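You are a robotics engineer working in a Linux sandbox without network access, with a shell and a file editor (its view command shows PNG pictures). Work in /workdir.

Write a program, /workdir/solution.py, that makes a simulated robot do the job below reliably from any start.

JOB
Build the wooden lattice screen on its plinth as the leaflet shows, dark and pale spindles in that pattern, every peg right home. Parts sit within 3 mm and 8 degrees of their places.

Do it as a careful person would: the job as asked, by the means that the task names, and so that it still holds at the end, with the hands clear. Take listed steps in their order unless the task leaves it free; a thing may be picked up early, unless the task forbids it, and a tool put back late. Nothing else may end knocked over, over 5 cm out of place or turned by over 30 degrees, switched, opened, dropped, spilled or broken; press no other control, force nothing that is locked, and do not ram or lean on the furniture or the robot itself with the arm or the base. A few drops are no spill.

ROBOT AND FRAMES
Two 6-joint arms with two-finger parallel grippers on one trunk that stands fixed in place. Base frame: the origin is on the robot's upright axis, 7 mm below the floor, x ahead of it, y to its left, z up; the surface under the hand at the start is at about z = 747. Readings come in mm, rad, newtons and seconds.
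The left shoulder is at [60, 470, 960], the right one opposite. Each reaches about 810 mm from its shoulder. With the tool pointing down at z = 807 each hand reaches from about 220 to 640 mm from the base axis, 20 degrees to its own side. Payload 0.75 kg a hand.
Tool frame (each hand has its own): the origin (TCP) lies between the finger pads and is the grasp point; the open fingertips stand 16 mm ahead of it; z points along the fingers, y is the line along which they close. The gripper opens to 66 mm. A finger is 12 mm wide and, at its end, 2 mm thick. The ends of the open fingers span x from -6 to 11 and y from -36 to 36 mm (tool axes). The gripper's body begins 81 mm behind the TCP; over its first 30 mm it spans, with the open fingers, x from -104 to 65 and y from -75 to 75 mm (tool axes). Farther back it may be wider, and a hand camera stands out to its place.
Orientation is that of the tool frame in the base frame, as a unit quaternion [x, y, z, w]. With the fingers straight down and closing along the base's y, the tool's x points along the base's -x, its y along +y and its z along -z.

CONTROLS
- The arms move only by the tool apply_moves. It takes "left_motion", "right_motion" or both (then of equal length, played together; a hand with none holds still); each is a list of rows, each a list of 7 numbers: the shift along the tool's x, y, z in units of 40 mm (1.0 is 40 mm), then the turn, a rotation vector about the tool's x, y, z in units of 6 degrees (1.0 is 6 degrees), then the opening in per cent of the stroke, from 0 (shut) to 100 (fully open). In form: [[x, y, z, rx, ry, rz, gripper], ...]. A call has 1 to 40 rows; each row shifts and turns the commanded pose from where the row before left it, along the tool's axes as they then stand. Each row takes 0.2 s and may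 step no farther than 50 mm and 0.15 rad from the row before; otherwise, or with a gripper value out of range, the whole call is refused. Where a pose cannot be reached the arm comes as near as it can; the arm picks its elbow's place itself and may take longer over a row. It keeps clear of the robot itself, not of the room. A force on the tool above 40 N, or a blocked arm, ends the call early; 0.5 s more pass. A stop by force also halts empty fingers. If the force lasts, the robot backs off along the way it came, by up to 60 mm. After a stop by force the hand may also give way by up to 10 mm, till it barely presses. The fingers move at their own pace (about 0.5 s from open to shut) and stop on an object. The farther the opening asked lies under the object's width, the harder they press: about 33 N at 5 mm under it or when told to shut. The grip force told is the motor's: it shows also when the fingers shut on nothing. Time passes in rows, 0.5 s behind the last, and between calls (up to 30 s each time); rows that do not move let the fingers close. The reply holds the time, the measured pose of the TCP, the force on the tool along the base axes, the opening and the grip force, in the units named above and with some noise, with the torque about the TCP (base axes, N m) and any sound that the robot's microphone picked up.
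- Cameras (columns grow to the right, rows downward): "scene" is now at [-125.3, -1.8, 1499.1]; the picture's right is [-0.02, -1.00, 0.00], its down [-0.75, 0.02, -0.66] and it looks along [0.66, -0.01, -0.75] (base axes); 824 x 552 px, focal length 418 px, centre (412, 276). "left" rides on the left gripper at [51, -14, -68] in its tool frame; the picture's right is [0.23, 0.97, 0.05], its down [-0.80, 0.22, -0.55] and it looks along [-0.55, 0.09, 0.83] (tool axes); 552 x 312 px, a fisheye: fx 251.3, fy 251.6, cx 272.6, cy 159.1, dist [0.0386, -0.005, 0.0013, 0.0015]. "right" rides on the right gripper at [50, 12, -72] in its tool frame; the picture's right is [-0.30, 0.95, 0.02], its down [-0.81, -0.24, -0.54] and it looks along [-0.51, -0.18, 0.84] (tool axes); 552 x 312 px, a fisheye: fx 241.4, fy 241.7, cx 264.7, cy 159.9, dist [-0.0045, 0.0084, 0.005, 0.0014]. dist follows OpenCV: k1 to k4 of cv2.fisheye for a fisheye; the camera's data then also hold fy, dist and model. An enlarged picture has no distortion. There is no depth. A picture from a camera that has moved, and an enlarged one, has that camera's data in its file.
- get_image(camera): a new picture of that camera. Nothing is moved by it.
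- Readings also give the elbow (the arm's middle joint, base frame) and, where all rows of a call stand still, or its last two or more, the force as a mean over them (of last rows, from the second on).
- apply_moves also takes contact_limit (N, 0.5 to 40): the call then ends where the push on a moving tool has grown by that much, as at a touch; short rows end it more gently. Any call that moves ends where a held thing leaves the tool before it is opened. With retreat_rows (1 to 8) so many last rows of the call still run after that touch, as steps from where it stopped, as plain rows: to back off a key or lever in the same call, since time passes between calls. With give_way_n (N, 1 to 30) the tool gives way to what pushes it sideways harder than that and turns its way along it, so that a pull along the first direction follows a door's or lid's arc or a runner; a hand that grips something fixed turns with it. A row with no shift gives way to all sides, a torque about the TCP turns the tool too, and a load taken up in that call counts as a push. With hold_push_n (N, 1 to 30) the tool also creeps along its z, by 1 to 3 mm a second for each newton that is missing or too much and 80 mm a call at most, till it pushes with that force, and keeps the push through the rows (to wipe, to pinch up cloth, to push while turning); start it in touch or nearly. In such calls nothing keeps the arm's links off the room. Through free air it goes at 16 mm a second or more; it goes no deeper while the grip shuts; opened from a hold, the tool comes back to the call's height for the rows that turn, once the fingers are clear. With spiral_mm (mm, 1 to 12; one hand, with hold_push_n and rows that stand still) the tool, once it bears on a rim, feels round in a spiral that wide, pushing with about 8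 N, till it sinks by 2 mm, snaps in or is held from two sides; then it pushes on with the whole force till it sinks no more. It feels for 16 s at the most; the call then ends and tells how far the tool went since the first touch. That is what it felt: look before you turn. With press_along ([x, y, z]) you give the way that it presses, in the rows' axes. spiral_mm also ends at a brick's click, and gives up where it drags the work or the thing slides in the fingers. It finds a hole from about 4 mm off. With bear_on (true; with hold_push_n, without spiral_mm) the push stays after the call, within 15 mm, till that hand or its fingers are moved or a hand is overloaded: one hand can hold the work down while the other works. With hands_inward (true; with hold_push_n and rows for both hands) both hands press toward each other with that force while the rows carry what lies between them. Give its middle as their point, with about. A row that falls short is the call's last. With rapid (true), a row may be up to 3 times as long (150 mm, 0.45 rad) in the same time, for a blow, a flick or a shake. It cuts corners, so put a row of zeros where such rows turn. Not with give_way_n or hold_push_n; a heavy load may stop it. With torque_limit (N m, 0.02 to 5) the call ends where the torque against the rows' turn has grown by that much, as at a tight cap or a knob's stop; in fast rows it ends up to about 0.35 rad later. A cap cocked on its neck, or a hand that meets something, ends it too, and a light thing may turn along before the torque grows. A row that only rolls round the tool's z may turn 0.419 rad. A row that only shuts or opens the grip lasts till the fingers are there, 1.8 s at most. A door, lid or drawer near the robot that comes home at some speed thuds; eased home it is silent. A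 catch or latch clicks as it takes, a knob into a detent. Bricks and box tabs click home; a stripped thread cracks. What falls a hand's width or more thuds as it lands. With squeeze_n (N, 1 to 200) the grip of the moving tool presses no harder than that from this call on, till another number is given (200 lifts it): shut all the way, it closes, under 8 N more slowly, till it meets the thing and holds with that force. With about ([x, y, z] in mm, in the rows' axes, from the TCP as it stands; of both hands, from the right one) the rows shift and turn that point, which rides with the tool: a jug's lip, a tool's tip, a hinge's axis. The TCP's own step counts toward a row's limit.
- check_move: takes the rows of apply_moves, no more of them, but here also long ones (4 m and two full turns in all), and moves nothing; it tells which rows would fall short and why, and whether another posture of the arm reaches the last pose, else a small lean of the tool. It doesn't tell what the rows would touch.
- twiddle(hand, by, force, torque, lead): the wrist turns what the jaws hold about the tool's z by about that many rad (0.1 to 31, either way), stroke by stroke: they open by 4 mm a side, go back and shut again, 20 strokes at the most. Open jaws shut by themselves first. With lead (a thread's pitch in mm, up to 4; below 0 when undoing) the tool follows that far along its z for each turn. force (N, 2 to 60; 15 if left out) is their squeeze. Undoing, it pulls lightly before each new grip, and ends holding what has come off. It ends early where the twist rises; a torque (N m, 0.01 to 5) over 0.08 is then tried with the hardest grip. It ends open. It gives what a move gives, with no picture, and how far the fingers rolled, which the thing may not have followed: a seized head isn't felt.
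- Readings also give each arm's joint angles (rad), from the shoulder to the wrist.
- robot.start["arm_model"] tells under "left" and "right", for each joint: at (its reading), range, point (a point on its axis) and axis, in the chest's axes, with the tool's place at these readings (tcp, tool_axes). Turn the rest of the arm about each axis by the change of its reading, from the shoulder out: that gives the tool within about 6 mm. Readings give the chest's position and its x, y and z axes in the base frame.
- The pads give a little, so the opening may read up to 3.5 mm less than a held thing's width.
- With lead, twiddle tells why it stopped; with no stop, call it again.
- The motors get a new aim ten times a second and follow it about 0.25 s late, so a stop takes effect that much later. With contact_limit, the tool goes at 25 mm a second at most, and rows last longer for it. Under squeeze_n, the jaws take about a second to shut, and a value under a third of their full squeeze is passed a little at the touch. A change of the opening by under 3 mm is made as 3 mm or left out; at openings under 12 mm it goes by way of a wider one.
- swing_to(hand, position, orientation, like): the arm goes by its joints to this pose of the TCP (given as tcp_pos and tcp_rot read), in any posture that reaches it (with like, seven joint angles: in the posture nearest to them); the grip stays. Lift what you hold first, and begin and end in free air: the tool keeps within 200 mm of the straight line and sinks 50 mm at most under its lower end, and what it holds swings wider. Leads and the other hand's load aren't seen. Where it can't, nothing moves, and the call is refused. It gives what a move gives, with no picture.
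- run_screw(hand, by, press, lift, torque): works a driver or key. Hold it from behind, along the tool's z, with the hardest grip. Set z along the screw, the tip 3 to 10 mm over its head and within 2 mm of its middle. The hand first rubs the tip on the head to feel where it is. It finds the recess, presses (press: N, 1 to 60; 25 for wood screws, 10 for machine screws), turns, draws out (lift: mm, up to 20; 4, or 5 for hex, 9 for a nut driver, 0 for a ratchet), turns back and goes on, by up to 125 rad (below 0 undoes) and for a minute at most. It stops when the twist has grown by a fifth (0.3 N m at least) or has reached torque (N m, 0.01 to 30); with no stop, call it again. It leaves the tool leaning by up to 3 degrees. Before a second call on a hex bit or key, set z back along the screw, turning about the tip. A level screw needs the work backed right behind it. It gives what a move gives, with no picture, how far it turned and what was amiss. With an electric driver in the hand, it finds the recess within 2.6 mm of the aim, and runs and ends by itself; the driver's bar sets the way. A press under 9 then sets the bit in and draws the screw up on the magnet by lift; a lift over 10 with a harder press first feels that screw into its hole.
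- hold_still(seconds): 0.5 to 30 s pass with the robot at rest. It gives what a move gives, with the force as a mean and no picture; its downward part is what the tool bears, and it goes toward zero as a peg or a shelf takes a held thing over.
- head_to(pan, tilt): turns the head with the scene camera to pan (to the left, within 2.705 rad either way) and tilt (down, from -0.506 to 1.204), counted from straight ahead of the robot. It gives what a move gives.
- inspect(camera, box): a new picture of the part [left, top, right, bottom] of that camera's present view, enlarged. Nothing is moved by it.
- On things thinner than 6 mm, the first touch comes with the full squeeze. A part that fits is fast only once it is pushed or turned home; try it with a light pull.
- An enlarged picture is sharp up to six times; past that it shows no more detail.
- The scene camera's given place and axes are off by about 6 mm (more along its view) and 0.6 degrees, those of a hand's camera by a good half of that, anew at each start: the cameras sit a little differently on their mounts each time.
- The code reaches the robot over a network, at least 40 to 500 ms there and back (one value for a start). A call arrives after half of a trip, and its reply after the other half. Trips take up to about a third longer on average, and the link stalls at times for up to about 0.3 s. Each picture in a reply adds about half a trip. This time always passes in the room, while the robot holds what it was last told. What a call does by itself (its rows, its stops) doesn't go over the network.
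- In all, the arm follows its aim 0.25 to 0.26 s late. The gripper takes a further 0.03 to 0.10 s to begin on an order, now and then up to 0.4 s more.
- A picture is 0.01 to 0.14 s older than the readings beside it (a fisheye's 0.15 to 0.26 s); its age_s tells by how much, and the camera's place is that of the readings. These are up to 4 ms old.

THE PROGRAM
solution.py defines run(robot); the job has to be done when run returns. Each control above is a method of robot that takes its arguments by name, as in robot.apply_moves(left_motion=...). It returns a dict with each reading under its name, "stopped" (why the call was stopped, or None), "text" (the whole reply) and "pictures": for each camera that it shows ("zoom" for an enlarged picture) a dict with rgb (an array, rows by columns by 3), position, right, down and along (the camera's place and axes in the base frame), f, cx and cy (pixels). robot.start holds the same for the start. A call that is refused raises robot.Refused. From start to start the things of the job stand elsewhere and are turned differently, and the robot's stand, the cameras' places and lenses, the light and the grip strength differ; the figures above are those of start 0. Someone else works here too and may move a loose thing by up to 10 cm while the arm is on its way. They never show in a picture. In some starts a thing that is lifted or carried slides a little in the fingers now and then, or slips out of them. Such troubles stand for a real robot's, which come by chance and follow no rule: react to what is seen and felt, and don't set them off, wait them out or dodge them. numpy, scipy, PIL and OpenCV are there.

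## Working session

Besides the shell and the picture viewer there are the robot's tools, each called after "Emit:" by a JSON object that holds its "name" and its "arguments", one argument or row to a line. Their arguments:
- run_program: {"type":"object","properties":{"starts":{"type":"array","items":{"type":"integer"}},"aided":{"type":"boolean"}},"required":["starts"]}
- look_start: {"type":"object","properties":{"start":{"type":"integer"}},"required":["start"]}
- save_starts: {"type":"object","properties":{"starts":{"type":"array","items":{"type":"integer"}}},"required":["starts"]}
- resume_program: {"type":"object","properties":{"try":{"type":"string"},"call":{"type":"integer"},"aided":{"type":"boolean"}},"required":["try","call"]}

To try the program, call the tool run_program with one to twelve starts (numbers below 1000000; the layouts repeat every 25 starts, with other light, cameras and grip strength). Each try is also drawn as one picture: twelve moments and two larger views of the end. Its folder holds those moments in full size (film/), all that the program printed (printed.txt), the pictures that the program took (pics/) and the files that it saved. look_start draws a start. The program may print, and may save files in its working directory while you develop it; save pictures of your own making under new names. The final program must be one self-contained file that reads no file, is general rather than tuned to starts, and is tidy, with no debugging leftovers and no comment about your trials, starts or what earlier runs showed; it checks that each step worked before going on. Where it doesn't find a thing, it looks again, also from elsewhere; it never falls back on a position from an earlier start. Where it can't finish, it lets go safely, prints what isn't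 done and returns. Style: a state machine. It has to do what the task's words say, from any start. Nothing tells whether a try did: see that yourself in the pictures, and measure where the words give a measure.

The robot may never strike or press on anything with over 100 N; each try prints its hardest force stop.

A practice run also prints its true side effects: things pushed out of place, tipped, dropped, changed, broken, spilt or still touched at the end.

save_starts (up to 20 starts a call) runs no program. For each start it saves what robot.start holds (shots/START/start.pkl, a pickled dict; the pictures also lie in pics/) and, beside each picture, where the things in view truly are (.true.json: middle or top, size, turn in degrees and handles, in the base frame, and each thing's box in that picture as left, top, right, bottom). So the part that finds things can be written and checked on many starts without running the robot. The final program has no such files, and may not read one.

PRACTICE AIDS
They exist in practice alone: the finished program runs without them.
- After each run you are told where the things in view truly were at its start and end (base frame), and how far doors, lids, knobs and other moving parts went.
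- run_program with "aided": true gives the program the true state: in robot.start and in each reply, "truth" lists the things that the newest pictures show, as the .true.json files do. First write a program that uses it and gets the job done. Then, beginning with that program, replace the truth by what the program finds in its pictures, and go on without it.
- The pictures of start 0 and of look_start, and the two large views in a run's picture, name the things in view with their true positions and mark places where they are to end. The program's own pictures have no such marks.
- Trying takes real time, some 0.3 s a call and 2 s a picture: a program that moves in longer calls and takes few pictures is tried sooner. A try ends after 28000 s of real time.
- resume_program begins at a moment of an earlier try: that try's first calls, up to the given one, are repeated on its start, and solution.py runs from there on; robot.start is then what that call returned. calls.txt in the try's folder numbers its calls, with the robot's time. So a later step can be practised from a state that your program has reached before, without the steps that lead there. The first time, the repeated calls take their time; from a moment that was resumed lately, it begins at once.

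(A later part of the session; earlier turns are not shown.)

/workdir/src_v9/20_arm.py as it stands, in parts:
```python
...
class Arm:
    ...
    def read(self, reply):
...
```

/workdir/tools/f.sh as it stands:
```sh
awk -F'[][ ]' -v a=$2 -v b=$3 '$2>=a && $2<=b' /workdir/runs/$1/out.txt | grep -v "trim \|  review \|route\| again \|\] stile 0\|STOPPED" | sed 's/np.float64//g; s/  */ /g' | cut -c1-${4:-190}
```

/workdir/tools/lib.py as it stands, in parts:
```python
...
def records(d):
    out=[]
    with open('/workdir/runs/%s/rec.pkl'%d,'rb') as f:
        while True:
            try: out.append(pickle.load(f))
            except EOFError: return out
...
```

Emit:
{"name": "run_program", "arguments": {
  "starts": [1,14,51,52,55,61,62,63,65,66,68,69]
}}

```text
start 1: the program ran to its end; ended at 272 s after 188 calls; force stops 0; side effects: none; picture: runs/036_start1/film.png
truly, at the start (base frame, mm): screen plinth middle [514.0, -31.0, 754.0], turned -110.0 degrees; grooved stile middle [646.0, 281.0, 846.0], turned -100.0 degrees; grooved stile middle [326.0, -353.0, 846.0], turned -102.0 degrees; dark spindle middle [299.0, -302.0, 770.0], turned -7.0 degrees; pale spindle middle [467.0, 309.0, 768.0], turned 164.0 degrees; pale spindle middle [518.0, 334.0, 770.0], turned 69.0 degrees; dark spindle middle [406.0, -433.0, 770.0], turned -120.0 degrees; turned bar middle [333.0, -1.0, 752.0], turned 77.0 degrees; pale spindle middle [293.0, -384.0, 770.0], turned 50.0 degrees; dark spindle middle [440.0, 232.0, 770.0], turned 148.0 degrees; dark spindle middle [408.0, -271.0, 768.0], turned 150.0 degrees; pale spindle middle [674.0, 213.0, 770.0], turned 94.0 degrees; turned bar middle [375.0, -27.0, 752.0], turned 71.0 degrees;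 dark spindle middle [490.0, -295.0, 755.0], turned 157.0 degrees; pale spindle middle [501.0, 252.0, 778.0], turned -100.0 degrees; pale spindle middle [342.0, -263.0, 764.0], turned -151.0 degrees
truly, at the end (base frame, mm): screen plinth middle [514.0, -31.0, 754.0], turned -110.0 degrees; grooved stile middle [647.0, 281.0, 846.0], turned -100.0 degrees; grooved stile middle [325.0, -354.0, 846.0], turned -100.0 degrees; dark spindle middle [299.0, -302.0, 770.0], turned -7.0 degrees; pale spindle middle [468.0, 309.0, 769.0], turned 165.0 degrees; pale spindle middle [518.0, 334.0, 770.0], turned 69.0 degrees; dark spindle middle [406.0, -433.0, 770.0], turned -120.0 degrees; turned bar middle [333.0, -1.0, 752.0], turned 77.0 degrees; pale spindle middle [293.0, -384.0, 770.0], turned 50.0 degrees; dark spindle middle [440.0, 232.0, 770.0], turned 148.0 degrees; dark spindle middle [408.0, -271.0, 768.0], turned 150.0 degrees; pale spindle middle [674.0, 213.0, 770.0], turned 94.0 degrees; turned bar middle [375.0, -27.0, 752.0], turned 71.0 degrees; dark spindle middle [490.0, -295.0, 755.0], turned 157.0 degrees; pale spindle middle [475.0, 116.0, 770.0], turned -79.0 degrees; pale spindle middle [342.0, -264.0, 763.0], turned -151.0 degrees

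start 14: the program ran to its end; ended at 306 s after 191 calls; force stops 0; side effects: none; picture: runs/036_start14/film.png
truly, at the start (base frame, mm): screen plinth middle [499.0, -32.0, 768.0], turned -93.0 degrees; grooved stile middle [448.0, 258.0, 855.0], turned -55.0 degrees; grooved stile middle [335.0, -338.0, 855.0], turned 7.0 degrees; dark spindle middle [308.0, -300.0, 783.0], turned -32.0 degrees; pale spindle middle [481.0, 345.0, 783.0], turned -161.0 degrees; pale spindle middle [573.0, 220.0, 791.0], turned 73.0 degrees; dark spindle middle [354.0, -417.0, 783.0], turned -35.0 degrees; turned bar middle [341.0, -66.0, 766.0], turned -103.0 degrees; pale spindle middle [277.0, -403.0, 783.0], turned -105.0 degrees; dark spindle middle [451.0, 212.0, 783.0], turned 103.0 degrees; dark spindle middle [443.0, -296.0, 766.0], turned 112.0 degrees; pale spindle middle [464.0, 359.0, 766.0], turned -16.0 degrees; turned bar middle [267.0, -110.0, 766.0], turned -98.0 degrees; dark spindle middle [408.0, -330.0, 782.0], turned 168.0 degrees; pale spindle middle [587.0, 268.0, 791.0], turned 50.0 degrees; pale spindle middle [395.0, -284.0, 766.0], turned 177.0 degrees
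truly, at the end (base frame, mm): screen plinth middle [499.0, -32.0, 768.0], turned -93.0 degrees; grooved stile middle [449.0, 257.0, 855.0], turned -61.0 degrees; grooved stile middle [343.0, -366.0, 855.0], turned -14.0 degrees; dark spindle middle [308.0, -300.0, 783.0], turned -32.0 degrees; pale spindle middle [481.0, 345.0, 783.0], turned -161.0 degrees; pale spindle middle [573.0, 220.0, 791.0], turned 73.0 degrees; dark spindle middle [354.0, -417.0, 783.0], turned -35.0 degrees; turned bar middle [341.0, -66.0, 766.0], turned -103.0 degrees; pale spindle middle [277.0, -403.0, 783.0], turned -105.0 degrees; dark spindle middle [451.0, 212.0, 783.0], turned 103.0 degrees; dark spindle middle [443.0, -296.0, 766.0], turned 112.0 degrees; pale spindle middle [464.0, 359.0, 766.0], turned -16.0 degrees; turned bar middle [267.0, -110.0, 766.0], turned -98.0 degrees; dark spindle middle [408.0, -330.0, 782.0], turned 168.0 degrees; pale spindle middle [378.0, 335.0, 783.0], turned 141.0 degrees; pale spindle middle [405.0, -286.0, 766.0], turned 175.0 degrees

start 51: the program ran to its end; ended at 1425 s after 964 calls; force stops 0; side effects: none; picture: runs/036_start51/film.png
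truly, at the start (base frame, mm): screen plinth middle [514.0, -31.0, 754.0], turned -110.0 degrees; grooved stile middle [646.0, 281.0, 846.0], turned -100.0 degrees; grooved stile middle [326.0, -353.0, 846.0], turned -102.0 degrees; dark spindle middle [299.0, -302.0, 770.0], turned -7.0 degrees; pale spindle middle [467.0, 309.0, 768.0], turned 164.0 degrees; pale spindle middle [518.0, 334.0, 770.0], turned 69.0 degrees; dark spindle middle [406.0, -433.0, 770.0], turned -120.0 degrees; turned bar middle [333.0, -1.0, 752.0], turned 77.0 degrees; pale spindle middle [293.0, -384.0, 770.0], turned 50.0 degrees; dark spindle middle [440.0, 232.0, 770.0], turned 148.0 degrees; dark spindle middle [408.0, -271.0, 768.0], turned 150.0 degrees; pale spindle middle [674.0, 213.0, 770.0], turned 94.0 degrees; turned bar middle [375.0, -27.0, 752.0], turned 71.0 degrees; dark spindle middle [490.0, -295.0, 755.0], turned 157.0 degrees; pale spindle middle [501.0, 252.0, 778.0], turned -100.0 degrees; pale spindle middle [342.0, -263.0, 764.0], turned -151.0 degrees
truly, at the end (base frame, mm): screen plinth middle [514.0, -31.0, 754.0], turned -110.0 degrees; grooved stile middle [558.0, 89.0, 853.0], turned -110.0 degrees; grooved stile middle [471.0, -151.0, 853.0], turned 70.0 degrees; dark spindle middle [523.0, -7.0, 844.0], turned 39.0 degrees; pale spindle middle [523.0, -7.0, 903.0], turned 125.0 degrees; pale spindle middle [541.0, 41.0, 844.0], turned 139.0 degrees; dark spindle middle [488.0, -103.0, 785.0], turned -127.0 degrees; turned bar middle [514.0, -31.0, 873.0], turned 70.0 degrees; pale spindle middle [505.0, -55.0, 785.0], turned 59.0 degrees; dark spindle middle [540.0, 41.0, 903.0], turned -150.0 degrees; dark spindle middle [506.0, -55.0,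 844.0], turned 137.0 degrees; pale spindle middle [488.0, -103.0, 844.0], turned 19.0 degrees; turned bar middle [514.0, -31.0, 814.0], turned 70.0 degrees; dark spindle middle [488.0, -103.0, 903.0], turned -133.0 degrees; pale spindle middle [523.0, -7.0, 785.0], turned -128.0 degrees; pale spindle middle [506.0, -55.0, 903.0], turned -141.0 degrees
In state grasp: the fingers do not get round the bar.
The lattice screen is built.

start 52: the program ran to its end; ended at 1333 s after 872 calls; force stops 0; side effects: none; picture: runs/036_start52/film.png
truly, at the start (base frame, mm): screen plinth middle [476.0, -135.0, 760.0], turned -92.0 degrees; grooved stile middle [403.0, 206.0, 854.0], turned 71.0 degrees; grooved stile middle [340.0, -452.0, 854.0], turned 117.0 degrees; dark spindle middle [308.0, -343.0, 758.0], turned -47.0 degrees; pale spindle middle [383.0, 273.0, 777.0], turned -143.0 degrees; pale spindle middle [569.0, 179.0, 782.0], turned -15.0 degrees; dark spindle middle [368.0, -506.0, 777.0], turned -167.0 degrees; turned bar middle [300.0, -224.0, 758.0], turned -98.0 degrees; pale spindle middle [254.0, -431.0, 777.0], turned 138.0 degrees; dark spindle middle [291.0, 140.0, 777.0], turned -116.0 degrees; dark spindle middle [423.0, -349.0, 777.0], turned -45.0 degrees; pale spindle middle [497.0, 231.0, 785.0], turned -75.0 degrees; turned bar middle [348.0, -120.0, 758.0], turned -78.0 degrees; dark spindle middle [410.0, -433.0, 782.0], turned -91.0 degrees; pale spindle middle [446.0, 132.0, 777.0], turned 160.0 degrees; pale spindle middle [437.0, -541.0, 777.0], turned 156.0 degrees
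truly, at the end (base frame, mm): screen plinth middle [477.0, -135.0, 760.0], turned -92.0 degrees; grooved stile middle [482.0, -5.0, 861.0], turned -92.0 degrees; grooved stile middle [472.0, -265.0, 861.0], turned 87.0 degrees; dark spindle middle [474.0, -213.0, 912.0], turned -77.0 degrees; pale spindle middle [480.0, -57.0, 852.0], turned 176.0 degrees; pale spindle middle [476.0, -161.0, 912.0], turned -58.0 degrees; dark spindle middle [478.0, -109.0, 852.0], turned 121.0 degrees; turned bar middle [477.0, -135.0, 822.0], turned -92.0 degrees; pale spindle middle [475.0, -161.0, 792.0], turned -113.0 degrees; dark spindle middle [473.0, -213.0, 792.0], turned -118.0 degrees; dark spindle middle [480.0, -57.0, 792.0], turned 34.0 degrees; pale spindle middle [478.0, -109.0, 912.0], turned -58.0 degrees; turned bar middle [477.0, -135.0, 882.0], turned -92.0 degrees; dark spindle middle [475.0, -161.0, 852.0], turned 47.0 degrees; pale spindle middle [473.0, -213.0, 852.0], turned 99.0 degrees; pale spindle middle [478.0, -109.0, 792.0], turned -155.0 degrees
The lattice screen is built.

start 55: the program ran to its end; ended at 1054 s after 811 calls; force stops 0; side effects: none; picture: runs/036_start55/film.png
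truly, at the start (base frame, mm): screen plinth middle [491.0, 23.0, 769.0], turned -76.0 degrees; grooved stile middle [525.0, 384.0, 862.0], turned -78.0 degrees; grooved stile middle [420.0, -358.0, 862.0], turned -16.0 degrees; dark spindle middle [427.0, -251.0, 785.0], turned 80.0 degrees; pale spindle middle [341.0, 405.0, 767.0], turned -168.0 degrees; pale spindle middle [401.0, 413.0, 785.0], turned 29.0 degrees; dark spindle middle [539.0, -230.0, 767.0], turned -163.0 degrees; turned bar middle [314.0, 5.0, 767.0], turned 94.0 degrees; pale spindle middle [438.0, -409.0, 785.0], turned -1.0 degrees; dark spindle middle [287.0, 277.0, 767.0], turned 102.0 degrees; dark spindle middle [556.0, -331.0, 793.0], turned 101.0 degrees; pale spindle middle [520.0, 285.0, 785.0], turned 133.0 degrees; turned bar middle [364.0, -14.0, 767.0], turned 91.0 degrees; dark spindle middle [604.0, -187.0, 767.0], turned 30.0 degrees; pale spindle middle [380.0, 327.0, 790.0], turned 43.0 degrees; pale spindle middle [487.0, -290.0, 783.0], turned 26.0 degrees
truly, at the end (base frame, mm): screen plinth middle [491.0, 23.0, 769.0], turned -76.0 degrees; grooved stile middle [460.0, 147.0, 868.0], turned -76.0 degrees; grooved stile middle [522.0, -101.0, 868.0], turned 104.0 degrees; dark spindle middle [497.0, -2.0, 859.0], turned -44.0 degrees; pale spindle middle [497.0, -2.0, 918.0], turned -121.0 degrees; pale spindle middle [497.0, -2.0, 800.0], turned -51.0 degrees; dark spindle middle [509.0, -52.0, 918.0], turned 11.0 degrees; turned bar middle [491.0, 23.0, 889.0], turned 104.0 degrees; pale spindle middle [510.0, -52.0, 859.0], turned 27.0 degrees; dark spindle middle [485.0, 48.0, 859.0], turned -1.0 degrees; dark spindle middle [510.0, -52.0, 800.0], turned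 118.0 degrees; pale spindle middle [484.0, 48.0, 800.0], turned 58.0 degrees; turned bar middle [491.0, 23.0, 830.0], turned 104.0 degrees; dark spindle middle [472.0, 98.0, 918.0], turned 170.0 degrees; pale spindle middle [472.0, 97.0, 859.0], turned 78.0 degrees; pale spindle middle [484.0, 48.0, 918.0], turned -141.0 degrees
The lattice screen is built.

start 61: the program ran to its end; ended at 1385 s after 1101 calls; force stops 0; side effects: none; picture: runs/036_start61/film.png
truly, at the start (base frame, mm): screen plinth middle [563.0, 17.0, 760.0], turned -79.0 degrees; grooved stile middle [576.0, 361.0, 849.0], turned 39.0 degrees; grooved stile middle [531.0, -330.0, 849.0], turned 15.0 degrees; dark spindle middle [543.0, -244.0, 773.0], turned -142.0 degrees; pale spindle middle [395.0, 364.0, 776.0], turned -94.0 degrees; pale spindle middle [424.0, 418.0, 776.0], turned -127.0 degrees; dark spindle middle [590.0, -361.0, 776.0], turned -151.0 degrees; turned bar middle [388.0, -74.0, 758.0], turned 88.0 degrees; pale spindle middle [494.0, -375.0, 776.0], turned -78.0 degrees; dark spindle middle [411.0, 238.0, 764.0], turned -109.0 degrees; dark spindle middle [578.0, -245.0, 776.0], turned -19.0 degrees; pale spindle middle [545.0, 278.0, 781.0], turned -93.0 degrees; turned bar middle [453.0, -41.0, 758.0], turned 85.0 degrees; dark spindle middle [607.0, -321.0, 784.0], turned 96.0 degrees; pale spindle middle [448.0, 305.0, 781.0], turned 33.0 degrees; pale spindle middle [710.0, -369.0, 776.0], turned -143.0 degrees
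truly, at the end (base frame, mm): screen plinth middle [563.0, 17.0, 760.0], turned -79.0 degrees; grooved stile middle [538.0, 138.0, 856.0], turned -79.0 degrees; grooved stile middle [587.0, -103.0, 856.0], turned 102.0 degrees; dark spindle middle [548.0, 90.0, 904.0], turned -114.0 degrees; pale spindle middle [558.0, 41.0, 790.0], turned -87.0 degrees; pale spindle middle [548.0, 90.0, 847.0], turned 157.0 degrees; dark spindle middle [577.0, -55.0, 790.0], turned -175.0 degrees; turned bar middle [562.0, 17.0, 819.0], turned 101.0 degrees; pale spindle middle [568.0, -7.0, 790.0], turned -65.0 degrees; dark spindle middle [557.0, 41.0, 847.0], turned 106.0 degrees; dark spindle middle [577.0, -55.0, 904.0], turned 64.0 degrees; pale spindle middle [557.0, 42.0, 904.0], turned -151.0 degrees; turned bar middle [562.0, 18.0, 875.0], turned 102.0 degrees; dark spindle middle [567.0, -7.0, 847.0], turned 79.0 degrees; pale spindle middle [567.0, -7.0, 904.0], turned 23.0 degrees; pale spindle middle [577.0, -55.0, 847.0], turned -119.0 degrees
In state approach: the dark spindle is no longer where it was.
The lattice screen is built.

start 62: the program ran to its end; ended at 1420 s after 940 calls; force stops 0; side effects: none; picture: runs/036_start62/film.png
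truly, at the start (base frame, mm): screen plinth middle [473.0, -196.0, 768.0], turned -108.0 degrees; grooved stile middle [646.0, 109.0, 856.0], turned -109.0 degrees; grooved stile middle [331.0, -510.0, 856.0], turned 59.0 degrees; dark spindle middle [505.0, -522.0, 788.0], turned 36.0 degrees; pale spindle middle [374.0, 183.0, 784.0], turned 36.0 degrees; pale spindle middle [511.0, 202.0, 784.0], turned 178.0 degrees; dark spindle middle [470.0, -486.0, 791.0], turned -178.0 degrees; turned bar middle [246.0, -318.0, 766.0], turned 81.0 degrees; pale spindle middle [313.0, -560.0, 784.0], turned 98.0 degrees; dark spindle middle [451.0, 123.0, 791.0], turned -109.0 degrees; dark spindle middle [460.0, -536.0, 791.0], turned 155.0 degrees; pale spindle middle [592.0, 126.0, 782.0], turned 165.0 degrees; turned bar middle [381.0, -211.0, 766.0], turned -106.0 degrees; dark spindle middle [429.0, -477.0, 782.0], turned -11.0 degrees; pale spindle middle [504.0, 105.0, 791.0], turned 91.0 degrees; pale spindle middle [476.0, -597.0, 766.0], turned 167.0 degrees
truly, at the end (base frame, mm): screen plinth middle [473.0, -196.0, 768.0], turned -108.0 degrees; grooved stile middle [510.0, -79.0, 863.0], turned -108.0 degrees; grooved stile middle [436.0, -313.0, 863.0], turned 72.0 degrees; dark spindle middle [480.0, -172.0, 854.0], turned 176.0 degrees; pale spindle middle [466.0, -219.0, 798.0], turned -22.0 degrees; pale spindle middle [451.0, -266.0, 854.0], turned 133.0 degrees; dark spindle middle [495.0, -126.0, 798.0], turned -124.0 degrees; turned bar middle [473.0, -196.0, 882.0], turned 73.0 degrees; pale spindle middle [480.0, -173.0, 798.0], turned 61.0 degrees; dark spindle middle [466.0, -219.0, 854.0], turned -98.0 degrees; dark spindle middle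 [451.0, -266.0, 798.0], turned -163.0 degrees; pale spindle middle [465.0, -219.0, 911.0], turned 136.0 degrees; turned bar middle [473.0, -196.0, 826.0], turned -108.0 degrees; dark spindle middle [450.0, -266.0, 911.0], turned -72.0 degrees; pale spindle middle [480.0, -172.0, 911.0], turned 45.0 degrees; pale spindle middle [495.0, -126.0, 854.0], turned 57.0 degrees
The lattice screen is built.

start 63: the program ran to its end; ended at 1054 s after 776 calls; force stops 0; side effects: none; picture: runs/036_start63/film.png
truly, at the start (base frame, mm): screen plinth middle [496.0, -4.0, 762.0], turned -82.0 degrees; grooved stile middle [403.0, 259.0, 856.0], turned -119.0 degrees; grooved stile middle [384.0, -377.0, 856.0], turned -86.0 degrees; dark spindle middle [583.0, -363.0, 787.0], turned 94.0 degrees; pale spindle middle [464.0, -371.0, 787.0], turned 171.0 degrees; pale spindle middle [456.0, 359.0, 779.0], turned 173.0 degrees; dark spindle middle [450.0, -431.0, 779.0], turned 102.0 degrees; turned bar middle [334.0, -68.0, 760.0], turned 90.0 degrees; pale spindle middle [548.0, -341.0, 784.0], turned 102.0 degrees; dark spindle middle [601.0, 281.0, 787.0], turned -159.0 degrees; dark spindle middle [454.0, -276.0, 779.0], turned -109.0 degrees; pale spindle middle [612.0, 238.0, 779.0], turned -128.0 degrees; turned bar middle [393.0, -13.0, 760.0], turned 91.0 degrees; dark spindle middle [595.0, 334.0, 787.0], turned -168.0 degrees; pale spindle middle [550.0, 304.0, 784.0], turned -113.0 degrees; pale spindle middle [585.0, -415.0, 779.0], turned -145.0 degrees
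truly, at the end (base frame, mm): screen plinth middle [496.0, -4.0, 762.0], turned -82.0 degrees; grooved stile middle [478.0, 124.0, 863.0], turned -82.0 degrees; grooved stile middle [514.0, -132.0, 863.0], turned 98.0 degrees; dark spindle middle [507.0, -81.0, 794.0], turned 163.0 degrees; pale spindle middle [499.0, -29.0, 913.0], turned 118.0 degrees; pale spindle middle [492.0, 21.0, 794.0], turned -149.0 degrees; dark spindle middle [499.0, -30.0, 853.0], turned 3.0 degrees; turned bar middle [496.0, -4.0, 824.0], turned 98.0 degrees; pale spindle middle [507.0, -81.0, 853.0], turned 141.0 degrees; dark spindle middle [485.0, 73.0, 794.0], turned 169.0 degrees; dark spindle middle [506.0, -80.0, 913.0], turned 169.0 degrees; pale spindle middle [485.0, 73.0, 853.0], turned -151.0 degrees; turned bar middle [495.0, -4.0, 883.0], turned 98.0 degrees; dark spindle middle [492.0, 22.0, 853.0], turned -170.0 degrees; pale spindle middle [492.0, 22.0, 913.0], turned -76.0 degrees; pale spindle middle [499.0, -30.0, 794.0], turned -138.0 degrees
The lattice screen is built.

start 65: the program ran to its end; ended at 1048 s after 835 calls; force stops 0; side effects: none; picture: runs/036_start65/film.png
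truly, at the start (base frame, mm): screen plinth middle [458.0, -45.0, 766.0], turned -105.0 degrees; grooved stile middle [565.0, 282.0, 856.0], turned -98.0 degrees; grooved stile middle [354.0, -359.0, 856.0], turned -109.0 degrees; dark spindle middle [322.0, -323.0, 782.0], turned 122.0 degrees; pale spindle middle [342.0, 361.0, 764.0], turned -153.0 degrees; pale spindle middle [403.0, 393.0, 772.0], turned 128.0 degrees; dark spindle middle [418.0, -428.0, 782.0], turned -36.0 degrees; turned bar middle [303.0, -48.0, 764.0], turned 79.0 degrees; pale spindle middle [550.0, -370.0, 790.0], turned 71.0 degrees; dark spindle middle [357.0, 289.0, 787.0], turned -25.0 degrees; dark spindle middle [493.0, -429.0, 787.0], turned -175.0 degrees; pale spindle middle [495.0, 199.0, 771.0], turned 140.0 degrees; turned bar middle [360.0, -63.0, 764.0], turned 73.0 degrees; dark spindle middle [505.0, -302.0, 782.0], turned 19.0 degrees; pale spindle middle [426.0, 251.0, 790.0], turned -98.0 degrees; pale spindle middle [387.0, -292.0, 787.0], turned -5.0 degrees
truly, at the end (base frame, mm): screen plinth middle [458.0, -45.0, 766.0], turned -105.0 degrees; grooved stile middle [489.0, 75.0, 862.0], turned -105.0 degrees; grooved stile middle [426.0, -164.0, 862.0], turned 76.0 degrees; dark spindle middle [477.0, 27.0, 910.0], turned -153.0 degrees; pale spindle middle [452.0, -68.0, 910.0], turned -30.0 degrees; pale spindle middle [477.0, 27.0, 853.0], turned 83.0 degrees; dark spindle middle [464.0, -20.0, 853.0], turned -11.0 degrees; turned bar middle [458.0, -44.0, 825.0], turned 75.0 degrees; pale spindle middle [465.0, -21.0, 796.0], turned 123.0 degrees; dark spindle middle [439.0, -116.0, 910.0], turned 29.0 degrees; dark spindle middle [452.0, -68.0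, 853.0], turned 156.0 degrees; pale spindle middle [439.0, -116.0, 853.0], turned -170.0 degrees; turned bar middle [458.0, -45.0, 882.0], turned 75.0 degrees; dark spindle middle [439.0, -116.0, 796.0], turned 14.0 degrees; pale spindle middle [464.0, -21.0, 910.0], turned 179.0 degrees; pale spindle middle [452.0, -68.0, 796.0], turned 91.0 degrees
In state approach: the rail is no longer where it was.
The lattice screen is built.

start 66: the program ran to its end; ended at 1154 s after 893 calls; force stops 0; side effects: none; picture: runs/036_start66/film.png
truly, at the start (base frame, mm): screen plinth middle [540.0, 21.0, 769.0], turned -79.0 degrees; grooved stile middle [371.0, 289.0, 862.0], turned 13.0 degrees; grooved stile middle [585.0, -253.0, 862.0], turned 147.0 degrees; dark spindle middle [387.0, -268.0, 793.0], turned -86.0 degrees; pale spindle middle [261.0, 329.0, 785.0], turned -140.0 degrees; pale spindle middle [387.0, 418.0, 785.0], turned 27.0 degrees; dark spindle middle [448.0, -292.0, 790.0], turned 114.0 degrees; turned bar middle [299.0, 4.0, 767.0], turned 104.0 degrees; pale spindle middle [296.0, -303.0, 785.0], turned 52.0 degrees; dark spindle middle [558.0, 426.0, 767.0], turned -175.0 degrees; dark spindle middle [446.0, -228.0, 785.0], turned 122.0 degrees; pale spindle middle [444.0, 350.0, 793.0], turned 10.0 degrees; turned bar middle [363.0, 57.0, 767.0], turned 90.0 degrees; dark spindle middle [506.0, -259.0, 793.0], turned -86.0 degrees; pale spindle middle [493.0, 413.0, 767.0], turned 6.0 degrees; pale spindle middle [476.0, -352.0, 785.0], turned -81.0 degrees
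truly, at the end (base frame, mm): screen plinth middle [541.0, 22.0, 769.0], turned -79.0 degrees; grooved stile middle [516.0, 148.0, 869.0], turned -78.0 degrees; grooved stile middle [566.0, -104.0, 869.0], turned 102.0 degrees; dark spindle middle [556.0, -54.0, 800.0], turned -86.0 degrees; pale spindle middle [545.0, -3.0, 919.0], turned -68.0 degrees; pale spindle middle [536.0, 47.0, 800.0], turned -10.0 degrees; dark spindle middle [545.0, -3.0, 859.0], turned 117.0 degrees; turned bar middle [541.0, 22.0, 889.0], turned 101.0 degrees; pale spindle middle [546.0, -3.0, 800.0], turned 24.0 degrees; dark spindle middle [536.0, 47.0, 859.0], turned -124.0 degrees; dark spindle middle [526.0, 98.0, 919.0], turned 104.0 degrees; pale spindle middle [526.0, 98.0, 859.0], turned 32.0 degrees; turned bar middle [541.0, 22.0, 830.0], turned 101.0 degrees; dark spindle middle [555.0, -53.0, 919.0], turned -103.0 degrees; pale spindle middle [536.0, 48.0, 919.0], turned 99.0 degrees; pale spindle middle [556.0, -54.0, 859.0], turned 29.0 degrees
In state review: parts have left their places.
The lattice screen is built.

start 68: the program ran to its end; ended at 1204 s after 888 calls; force stops 4, the hardest at 63 N; side effects: none; picture: runs/036_start68/film.png
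truly, at the start (base frame, mm): screen plinth middle [422.0, 95.0, 762.0], turned -73.0 degrees; grooved stile middle [299.0, 371.0, 855.0], turned 112.0 degrees; grooved stile middle [315.0, -231.0, 855.0], turned -88.0 degrees; dark spindle middle [272.0, -226.0, 779.0], turned 117.0 degrees; pale spindle middle [232.0, 445.0, 779.0], turned 177.0 degrees; pale spindle middle [343.0, 516.0, 779.0], turned 178.0 degrees; dark spindle middle [352.0, -322.0, 779.0], turned -112.0 degrees; turned bar middle [253.0, 83.0, 760.0], turned -86.0 degrees; pale spindle middle [287.0, -336.0, 779.0], turned 62.0 degrees; dark spindle middle [457.0, 488.0, 760.0], turned 3.0 degrees; dark spindle middle [452.0, -215.0, 784.0], turned 156.0 degrees; pale spindle middle [338.0, 397.0, 784.0], turned -32.0 degrees; turned bar middle [308.0, 102.0, 760.0], turned -81.0 degrees; dark spindle middle [390.0, -262.0, 784.0], turned 54.0 degrees; pale spindle middle [351.0, 322.0, 768.0], turned -173.0 degrees; pale spindle middle [360.0, -205.0, 784.0], turned 35.0 degrees
truly, at the end (base frame, mm): screen plinth middle [422.0, 95.0, 762.0], turned -73.0 degrees; grooved stile middle [385.0, 218.0, 862.0], turned -73.0 degrees; grooved stile middle [459.0, -28.0, 862.0], turned 107.0 degrees; dark spindle middle [400.0, 169.0, 912.0], turned -176.0 degrees; pale spindle middle [415.0, 119.0, 793.0], turned -177.0 degrees; pale spindle middle [430.0, 70.0, 793.0], turned 176.0 degrees; dark spindle middle [430.0, 71.0, 853.0], turned 89.0 degrees; turned bar middle [422.0, 95.0, 882.0], turned -73.0 degrees; pale spindle middle [430.0, 71.0, 912.0], turned -89.0 degrees; dark spindle middle [400.0, 169.0, 793.0], turned 126.0 degrees; dark spindle middle [444.0, 21.0, 912.0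], turned 122.0 degrees; pale spindle middle [400.0, 169.0, 853.0], turned -15.0 degrees; turned bar middle [422.0, 95.0, 823.0], turned -73.0 degrees; dark spindle middle [415.0, 120.0, 853.0], turned 20.0 degrees; pale spindle middle [415.0, 120.0, 912.0], turned 165.0 degrees; pale spindle middle [445.0, 21.0, 853.0], turned -177.0 degrees
In state grasp: the fingers do not get round the rail.
The lattice screen is built.

start 69: the program ran to its end; ended at 1490 s after 1104 calls; force stops 0; side effects: none; picture: runs/036_start69/film.png
truly, at the start (base frame, mm): screen plinth middle [403.0, -109.0, 760.0], turned -96.0 degrees; grooved stile middle [302.0, 198.0, 852.0], turned 94.0 degrees; grooved stile middle [288.0, -425.0, 852.0], turned -110.0 degrees; dark spindle middle [297.0, -265.0, 776.0], turned -131.0 degrees; pale spindle middle [270.0, 255.0, 776.0], turned 136.0 degrees; pale spindle middle [369.0, -445.0, 784.0], turned -137.0 degrees; dark spindle middle [414.0, -339.0, 758.0], turned -179.0 degrees; turned bar middle [231.0, -70.0, 758.0], turned 95.0 degrees; pale spindle middle [452.0, -414.0, 781.0], turned 109.0 degrees; dark spindle middle [236.0, 208.0, 776.0], turned 125.0 degrees; dark spindle middle [351.0, -355.0, 776.0], turned 153.0 degrees; pale spindle middle [435.0, 118.0, 776.0], turned -159.0 degrees; turned bar middle [283.0, -102.0, 758.0], turned 88.0 degrees; dark spindle middle [439.0, 196.0, 784.0], turned 12.0 degrees; pale spindle middle [368.0, 125.0, 776.0], turned -36.0 degrees; pale spindle middle [353.0, -417.0, 781.0], turned 179.0 degrees
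truly, at the end (base frame, mm): screen plinth middle [404.0, -108.0, 760.0], turned -96.0 degrees; grooved stile middle [417.0, 18.0, 859.0], turned -96.0 degrees; grooved stile middle [390.0, -235.0, 859.0], turned 83.0 degrees; dark spindle middle [411.0, -32.0, 791.0], turned -80.0 degrees; pale spindle middle [401.0, -133.0, 908.0], turned -121.0 degrees; pale spindle middle [396.0, -184.0, 849.0], turned -124.0 degrees; dark spindle middle [406.0, -82.0, 849.0], turned -9.0 degrees; turned bar middle [404.0, -108.0, 879.0], turned 84.0 degrees; pale spindle middle [406.0, -83.0, 791.0], turned 149.0 degrees; dark spindle middle [396.0, -184.0, 908.0], turned 141.0 degrees; dark spindle middle [396.0, -184.0, 791.0], turned 48.0 degrees; pale spindle middle [412.0, -32.0, 849.0], turned 145.0 degrees; turned bar middle [404.0, -108.0, 820.0], turned 84.0 degrees; dark spindle middle [401.0, -133.0, 849.0], turned 3.0 degrees; pale spindle middle [401.0, -133.0, 791.0], turned -10.0 degrees; pale spindle middle [407.0, -83.0, 908.0], turned 123.0 degrees
In state carry: the bar has slipped out of the fingers.
The lattice screen is built.
```

```bash
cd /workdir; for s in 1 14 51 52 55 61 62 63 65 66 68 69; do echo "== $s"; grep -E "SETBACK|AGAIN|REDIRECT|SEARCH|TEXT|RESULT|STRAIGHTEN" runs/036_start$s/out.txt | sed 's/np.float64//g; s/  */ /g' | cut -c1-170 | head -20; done
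```

```text
== 1
[103 174s] RESULT shut 6.5
[107 178s] REDIRECT [647.57 287.25 845.17] 2.6416017976016004
[127 196s] RESULT stile choose [(array([ 335.55, -349.81, 845.2 ]), (0.9999973530629911)), (array([648.56, 287.35, 844.68]), (0.9999976824398794))]
[139 215s] RESULT shut 6.6
[143 218s] REDIRECT [ 335.71 -349.84 844.72] 0.11127569001477837
[162 234s] RESULT stile choose [(array([648.56, 287.35, 844.68]), (0.9999976824398794)), (array([ 336.09, -351.48, 843.52]), (0.9999997665591395))]
[172 252s] RESULT shut 14.3
[176 255s] REDIRECT [479.73 120.34 769.96] 0.312433141654072
[188 272s] RESULT pale spindle choose [(array([ 416.9 , -266.96, 767.78]), (0.8737515424580558)), (array([478.66, 120.6 , 770.33]), (0.9995230926325481))]
== 14
[98 180s] RESULT shut 6.0
[102 183s] REDIRECT [447.91 263.11 853.2 ] 0.4392223481026808
[123 206s] RESULT stile choose [(array([ 339.77, -333.66, 853.33]), (0.9999979592295879)), (array([448.44, 262.54, 853.14]), (0.9999979739232887))]
[133 226s] RESULT shut 6.0
[137 229s] REDIRECT [ 348.1 -361.86 853.38] 0.4703147380005311
[156 249s] RESULT stile choose [(array([448.44, 262.54, 853.14]), (0.9999979739232887)), (array([ 347.94, -361.74, 853. ]), (0.9999852372515451))]
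[169 271s] RESULT shut 13.2
[175 277s] REDIRECT [377.67 339.3 782.5 ] 0.7076810155926165
[191 306s] RESULT pale spindle choose [(array([479.8 , 350.27, 782.23]), (0.9999774421488405)), (array([376.89, 339.75, 782.99]), (0.9999382683428869))]
== 51
[461 726s] SETBACK grasp the fingers do not get round the bar
[748 1140s] REDIRECT [ 335.66 -349.57 844.38] 0.09250296712543163
[806 1216s] AGAIN 1
== 52
== 55
== 61
[243 361s] AGAIN 1
[479 616s] AGAIN 1
[494 629s] AGAIN 2
[637 812s] AGAIN 1
[657 829s] SEARCH 0 dark spindle
[730 946s] SETBACK approach the dark spindle is no longer where it was
[877 1133s] AGAIN 1
[899 1151s] AGAIN 2
== 62
[622 971s] REDIRECT [422.43 -11.83 785.33] 0.4514373835842678
== 63
== 65
[699 889s] SETBACK approach the rail is no longer where it was
== 66
[728 956s] AGAIN 1
[868 1130s] SETBACK review parts have left their places
== 68
[746 1030s] TEXT stops so far: 1, the hardest at 61 N
[746 1030s] TEXT stopped in row 5 (left hand): the force on the tool passed its limit at 61 N (the readings are from after the stop); the commanded pose is now the measur
[747 1032s] TEXT stops so far: 2, the hardest at 61 N
[747 1032s] TEXT stopped in row 1 (left hand): the force on the tool passed its limit at 52 N (the readings are from after the stop); the commanded pose is now the measur
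[748 1033s] TEXT stops so far: 3, the hardest at 63 N
[748 1033s] TEXT stopped in row 2 (left hand): the force on the tool passed its limit at 63 N (the readings are from after the stop); the commanded pose is now the measur
[749 1034s] TEXT stops so far: 4, the hardest at 63 N
[749 1034s] TEXT stopped in row 1 (left hand): the force on the tool passed its limit at 52 N (the readings are from after the stop); the commanded pose is now the measur
[750 1035s] TEXT stops so far: 4, the hardest at 63 N
[751 1037s] TEXT stops so far: 4, the hardest at 63 N
[751 1037s] SETBACK grasp the fingers do not get round the rail
[752 1040s] TEXT stops so far: 4, the hardest at 63 N
[753 1042s] TEXT stops so far: 4, the hardest at 63 N
[764 1047s] TEXT stops so far: 4, the hardest at 63 N
[765 1049s] TEXT stops so far: 4, the hardest at 63 N
[766 1050s] TEXT stops so far: 4, the hardest at 63 N
[768 1056s] TEXT stops so far: 4, the hardest at 63 N
[769 1056s] TEXT stops so far: 4, the hardest at 63 N
[770 1058s] TEXT stops so far: 4, the hardest at 63 N
[772 1060s] TEXT stops so far: 4, the hardest at 63 N
== 69
[447 611s] REDIRECT [289.35 0.13 758.68] 1.5812307022845475
[473 642s] TEXT stopped in row 6 (right hand): the held thing left the tool; the commanded pose is now the measured one
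[473 642s] SETBACK carry the bar has slipped out of the fingers
[1049 1424s] REDIRECT [243.46 -74.33 774.07] 0.1455261527620648
```

```bash
cd /workdir && sh tools/f.sh 036_start68 736 800 170 | grep -v "stops so far" | head -20; cat > tools/r.py <<'E'
# r.py run side lo hi: readings
import sys
exec(open('/workdir/tools/lib.py').read())
d,s=sys.argv[1:3]; lo,hi=int(sys.argv[3]),int(sys.argv[4])
for n,name,kw,r in records(d):
    if isinstance(r,dict) and lo<=n<=hi and s+'_tcp_pos' in r: print(n,name,len(kw.get(s+'_motion',[])),r[s+'_opening'],r[s+'_tcp_pos'],r[s+'_ft_force'],(r.get('stopped') or '')[:40])
E
python3 tools/r.py 036_start68 left 740 753;  sh tools/f.sh 036_start51 448 500 170 | head -12; python3 tools/r.py 036_start51 right 452 463;  python3 tools/r.py 036_start51 left 452 463 | tail -3
```

```text
[738 1020s] sway 0.51 [-1.59 0.37 1.1 -1.12 0.51 1.65]
[738 1020s] JOB 17 rail left cost 1.9 ((-40, 0, 11), 12, 0, 0.0, 0) from [377.57 291.38 759.31] to [420.03 90.31 940.55] [ 0.65 0.31 2.31 -0.35 0.37 0.97] [ 0.73 0.36 1.4
[744 1026s] refit [(133, 0.88), (119, 0.83)] [-0.12 -0.19 0.1 -0.15 0.04 -0.04] err [ 0.04 -0.22 -0.12]
[746 1030s] TEXT stopped in row 5 (left hand): the force on the tool passed its limit at 61 N (the readings are from after the stop); the commanded pose is now the measur
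[747 1032s] TEXT stopped in row 1 (left hand): the force on the tool passed its limit at 52 N (the readings are from after the stop); the commanded pose is now the measur
[748 1033s] TEXT stopped in row 2 (left hand): the force on the tool passed its limit at 63 N (the readings are from after the stop); the commanded pose is now the measur
[749 1034s] TEXT stopped in row 1 (left hand): the force on the tool passed its limit at 52 N (the readings are from after the stop); the commanded pose is now the measur
[749 1034s] at part [ -0.3 1.84 -13.96 0.19 1.17 0.03]
[751 1037s] SETBACK grasp the fingers do not get round the rail
[763 1042s] sway 0.51 [-1.79 -0.08 1.94 -1.84 -0.1 2.26]
[780 1072s] askew rail 0.39 0.62 [ -1.79 -3.68 -13.21 0.44 -3.02 -14.75]
[780 1072s] missing {}
[780 1072s] JOB 17 rail left cost 2.4 ((-60, 0, 11), 0, 0, 0.0, 0) from [337.42 309.78 759.4 ] to [419.93 90.68 940.55] [0.62 0.25 2.41 0.01 0.48 0.61] [ 0.76 0.43 1.33 0
[785 1082s] refit [(138, 0.86), (116, 0.67)] [-0.12 -0.13 -0.02 -0.17 0.01 -0.08] err [ 0.31 -0.63 -0.18]
[787 1086s] at part [-0.99 0.36 -0.5 -0.2 0.09 0.05]
[788 1087s] shut 23.0 23.681726213395347
[791 1088s] refit [(69, 0.88), (120, 0.68)] [ 0.27 -0.18 -0.24 0. -0.09 0.25] err [-0.05 -0.13 -0.13]
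[799 1104s] gauge [(1285, 0.66), (10, 0.97), (151, 0.79), (69, 0.88)] shift [-0. 0.09 -0.06] err [ 0.48 0.97 -0.39 -0. -0.01 0. ] part [ 0.28 0.01 -0.22 0.55 -0.07 -0.09]
[800 1106s] brought [ 0. 0. 34.63] now [-0.15 0.49 35.25 0.93 0.81 34.07] out [ 0.69 -0.73]
740 swing_to 0 38.0 [339.4, 295.5, 823.7] [3.0, -2.2, 4.2] 
741 apply_moves 1 38.0 [339.4, 295.6, 823.4] [1.8, -1.6, 5.4] 
742 hold_still 0 38.0 [339.4, 295.6, 823.4] [1.0, -1.4, 5.2] 
745 apply_moves 3 38.0 [339.9, 295.0, 800.3] [2.6, -3.0, 5.3] 
746 apply_moves 5 38.2 [340.5, 294.4, 784.7] [-2.2, 1.0, 3.8] stopped in row 5 (left hand): the force 
747 apply_moves 1 38.0 [340.9, 294.3, 784.8] [-3.0, 2.4, 3.0] stopped in row 1 (left hand): the force 
748 apply_moves 2 38.4 [341.0, 294.2, 784.8] [-1.2, -0.7, 5.9] stopped in row 2 (left hand): the force 
749 apply_moves 1 38.2 [341.2, 293.7, 784.7] [-1.6, 1.7, 1.7] stopped in row 1 (left hand): the force 
750 apply_moves 1 38.2 [341.1, 293.7, 784.7] [-1.7, 0.4, 1.3] 
751 apply_moves 7 38.0 [337.8, 296.0, 835.2] [-1.7, 2.2, -8.3] 
752 apply_moves 9 38.0 [333.2, 296.1, 880.1] [-0.2, -0.1, -7.2] 
753 swing_to 0 38.0 [247.6, 476.8, 1110.7] [0.3, -1.3, -7.1] 
[448 708s] sway 0.53 [-0.82 -0.19 0.79 -0.22 -0.4 0.78]
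[448 708s] JOB 10 bar right cost 3.4 (((-26.0), 0, 11), 30, 0, 0.0, 0) from [339.2 2.47 750.6 ] to [520.2 -25.99 872.48] [ 0.95 0.66 1.76 0.72 0.3 -1.05] [ 0.66 0.72 1.16
[453 714s] refit [(161, 0.73), (177, 0.73)] [ 0.16 -0.03 0.18 -0.09 -0.2 0.12] err [ 0.14 0.17 -0.29]
[459 722s] at part [ -4.65 -5.42 -13.82 -0.9 0. 0.52]
[461 726s] SETBACK grasp the fingers do not get round the bar
[472 728s] sway 0.53 [-1.57 0.47 0.96 -0.39 0.06 1.58]
[490 768s] askew bar 0.38 0.94 [ -2.7 1.21 -10.56 0.68 0.05 -10.57]
[490 768s] missing {}
[490 768s] JOB 10 bar right cost 4.5 (((-78.0), 0, 11), 42, 0, 0.0, 0) from [314.24 -42.4 751.08] to [520.2 -26.46 872.48] [ 0.82 0.51 2.29 -0.83 -0.46 0.35] [ 0.55 0.53 
[497 788s] refit [(159, 0.67), (209, 0.77)] [ 0.15 0.01 -0.18 0.16 -0. 0.22] err [ 2.4 -1.08 0.11]
[499 793s] at part [-1.15 -0.22 -0.95 -0.18 0.19 0.17]
[500 794s] shut 19.0 19.658319260331577
454 apply_moves 3 34.2 [329.4, -37.2, 787.4] [-5.4, -7.5, 4.9] 
455 apply_moves 1 34.2 [328.8, -35.4, 785.4] [-5.1, -7.0, 4.9] 
456 apply_moves 5 34.3 [334.4, -26.0, 774.2] [-7.5, -12.8, 19.3] 
457 apply_moves 1 34.2 [334.4, -26.2, 774.2] [-6.6, -9.0, 18.1] 
458 apply_moves 1 34.3 [334.6, -26.2, 774.2] [-7.3, -10.2, 20.7] 
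459 apply_moves 1 34.3 [334.8, -26.3, 774.1] [-8.9, -12.7, 25.5] 
460 apply_moves 1 34.3 [334.8, -26.4, 774.0] [-8.2, -12.8, 23.9] 
461 apply_moves 7 34.2 [331.3, -34.7, 813.7] [6.6, 10.7, -7.5] 
462 swing_to 0 34.2 [239.9, -470.2, 1111.1] [6.8, 0.1, 4.8] 
460 apply_moves 0 34.9 [249.8, 465.5, 1111.3] [6.8, 0.0, 5.7] 
461 apply_moves 0 34.9 [249.8, 465.5, 1111.3] [6.2, -0.6, 4.8] 
462 swing_to 0 34.9 [249.8, 465.5, 1111.3] [5.8, -0.4, 3.7] 
```

```bash
cd /workdir && awk -F'[][ ]' '$2>=858 && $2<=895' runs/036_start66/out.txt | grep -v "trim \|route" | sed 's/np.float64//g; s/  */ /g' | cut -c1-150 | head -40; sh tools/f.sh 036_start61 470 500 130 | grep -v gauge;  sh tools/f.sh 036_start61 862 900 130 | grep -v "gauge\|stage\|settled"
```

```text
[860 1123s] gauge [(894, 0.66), (329, 0.78), (125, 0.57)] shift [ 0.38 -0.03 -0.11] err [-0.77 0.59 -1.08 -0. 0.02 0.02] part [ 0.31 0.25 0.26 0.24 0.
[860 1123s] inserted [ 0.26 -0.52 2.91 0.5 -0.47 1.7 ]
[865 1128s] check [(241, 0.59), (413, 0.77)] [-1.86 -0.44 2.53 -0.46 -0.15 1.23]
[868 1130s] sway 0.48 [-3.57 0.04 2.93 -4.2 -0.09 3.47]
[868 1130s] review crest 0.73 0.88 [-2.16 -0.36 2.72 -1.83 -0.29 2.68]
[868 1130s] SETBACK review parts have left their places
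[876 1130s] plinth again 0.6137405427303896 [-0.14 0.11 0. 0. 0. 0.24]
[878 1130s] sway 0.48 [-3.28 0.01 3.23 -3.82 -0.11 2.64]
[878 1130s] review crest 0.78 0.93 [ 0.89 -0.23 0.79 0.27 -0.36 0.54]
[893 1154s] again rack None 0.88 0.79
[893 1154s] again rack None 0.79 0.99
[893 1154s] missing {}
[893 1154s] real 2106 s, cpu 147 s
[472 608s] trimmed [ 0.16 0.31 0.45 -0.34 0.2 -0.07]
[472 608s] brought [-0.19 0.46 11.53] now [-0.2 0.19 10.49 -0.5 0.12 11.68] out [ 0.75 -0.66]
[473 609s] brought [-0.32 0.73 3.53] now [1.27 0.63 7.32 1.03 0.57 6.11] out [ 0.75 -0.66]
[474 611s] pressed [1.14 0.59 7.38 0.12 0.37 5.5 ]
[475 613s] pressed [1.34 1.22 7.43 0.07 0.95 5.39]
[478 614s] inserted [ 0.48 1.14 6.1 -0.99 0.83 6.55]
[479 616s] AGAIN 1
[483 618s] brought [ 0. 0. 15.53] now [ 1.42 0.6 15.33 1.03 0.52 16.33] out [ 0.74 -0.67]
[487 622s] trimmed [ 0.3 0.24 -0.75 0.12 0.21 0.15]
[487 622s] brought [-0.18 0.46 11.53] now [-0.78 0.16 12.61 -0.19 0.28 11.95] out [ 0.75 -0.67]
[488 623s] brought [-0.3 0.74 3.53] now [-0.1 0.15 7.46 -0.49 0.06 6.56] out [ 0.75 -0.67]
[489 625s] pressed [ 0.34 0.86 8.13 -0.02 0.77 5.78]
[490 626s] pressed [0.72 1.93 8.81 0.09 1.78 5.45]
[493 628s] inserted [-0.02 1.57 9.84 -0.82 1.38 6.69]
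[494 629s] AGAIN 2
[498 632s] brought [ 0. 0. 15.53] now [-1.89 -0.09 15.47 -0.95 0.1 15.18] out [ 0.74 -0.67]
[870 1125s] trimmed [-0.8 -1. -2.13 -0.49 -0. 0.93]
[870 1125s] brought [-0.21 0.45 14.38] now [ 0.59 1.45 16.5 0.58 -0.18 16.5 ] out [ 0.83 -0.56]
[871 1127s] brought [-0.34 0.72 6.38] now [ 2.08 -0.73 11.61 0.47 -0.48 11.6 ] out [ 0.82 -0.57]
[872 1129s] pressed [-0.98 1. 9.35 -1.04 0.25 9.34]
[873 1130s] pressed [-2.79 2.76 9.18 -1.24 1.24 9.16]
[876 1131s] inserted [-0.82 0.33 9.15 -1.48 1.9 9.14]
[877 1133s] AGAIN 1
[881 1135s] brought [ 0. 0. 18.38] now [ 0.17 0.17 19.35 0.34 0.32 19.35] out [ 0.82 -0.57]
[892 1143s] trimmed [ 0.06 0.25 0.11 -0.07 -0.14 0.52]
[892 1143s] brought [-0.21 0.45 14.38] now [-0.27 0.2 14.27 0.18 -0.04 14.27] out [ 0.82 -0.57]
[893 1145s] brought [-0.33 0.73 6.38] now [ 3.49 -1.9 11. 1.14 -0.37 10.98] out [ 0.82 -0.57]
[894 1146s] pressed [ 3.65 -1.98 10.92 1.34 0.15 10.89]
[895 1148s] pressed [ 3.65 -1.98 10.92 1.34 0.15 10.89]
[898 1149s] inserted [ 3.51 -0.34 10.65 1.22 -0.37 10.64]
[899 1151s] AGAIN 2
```

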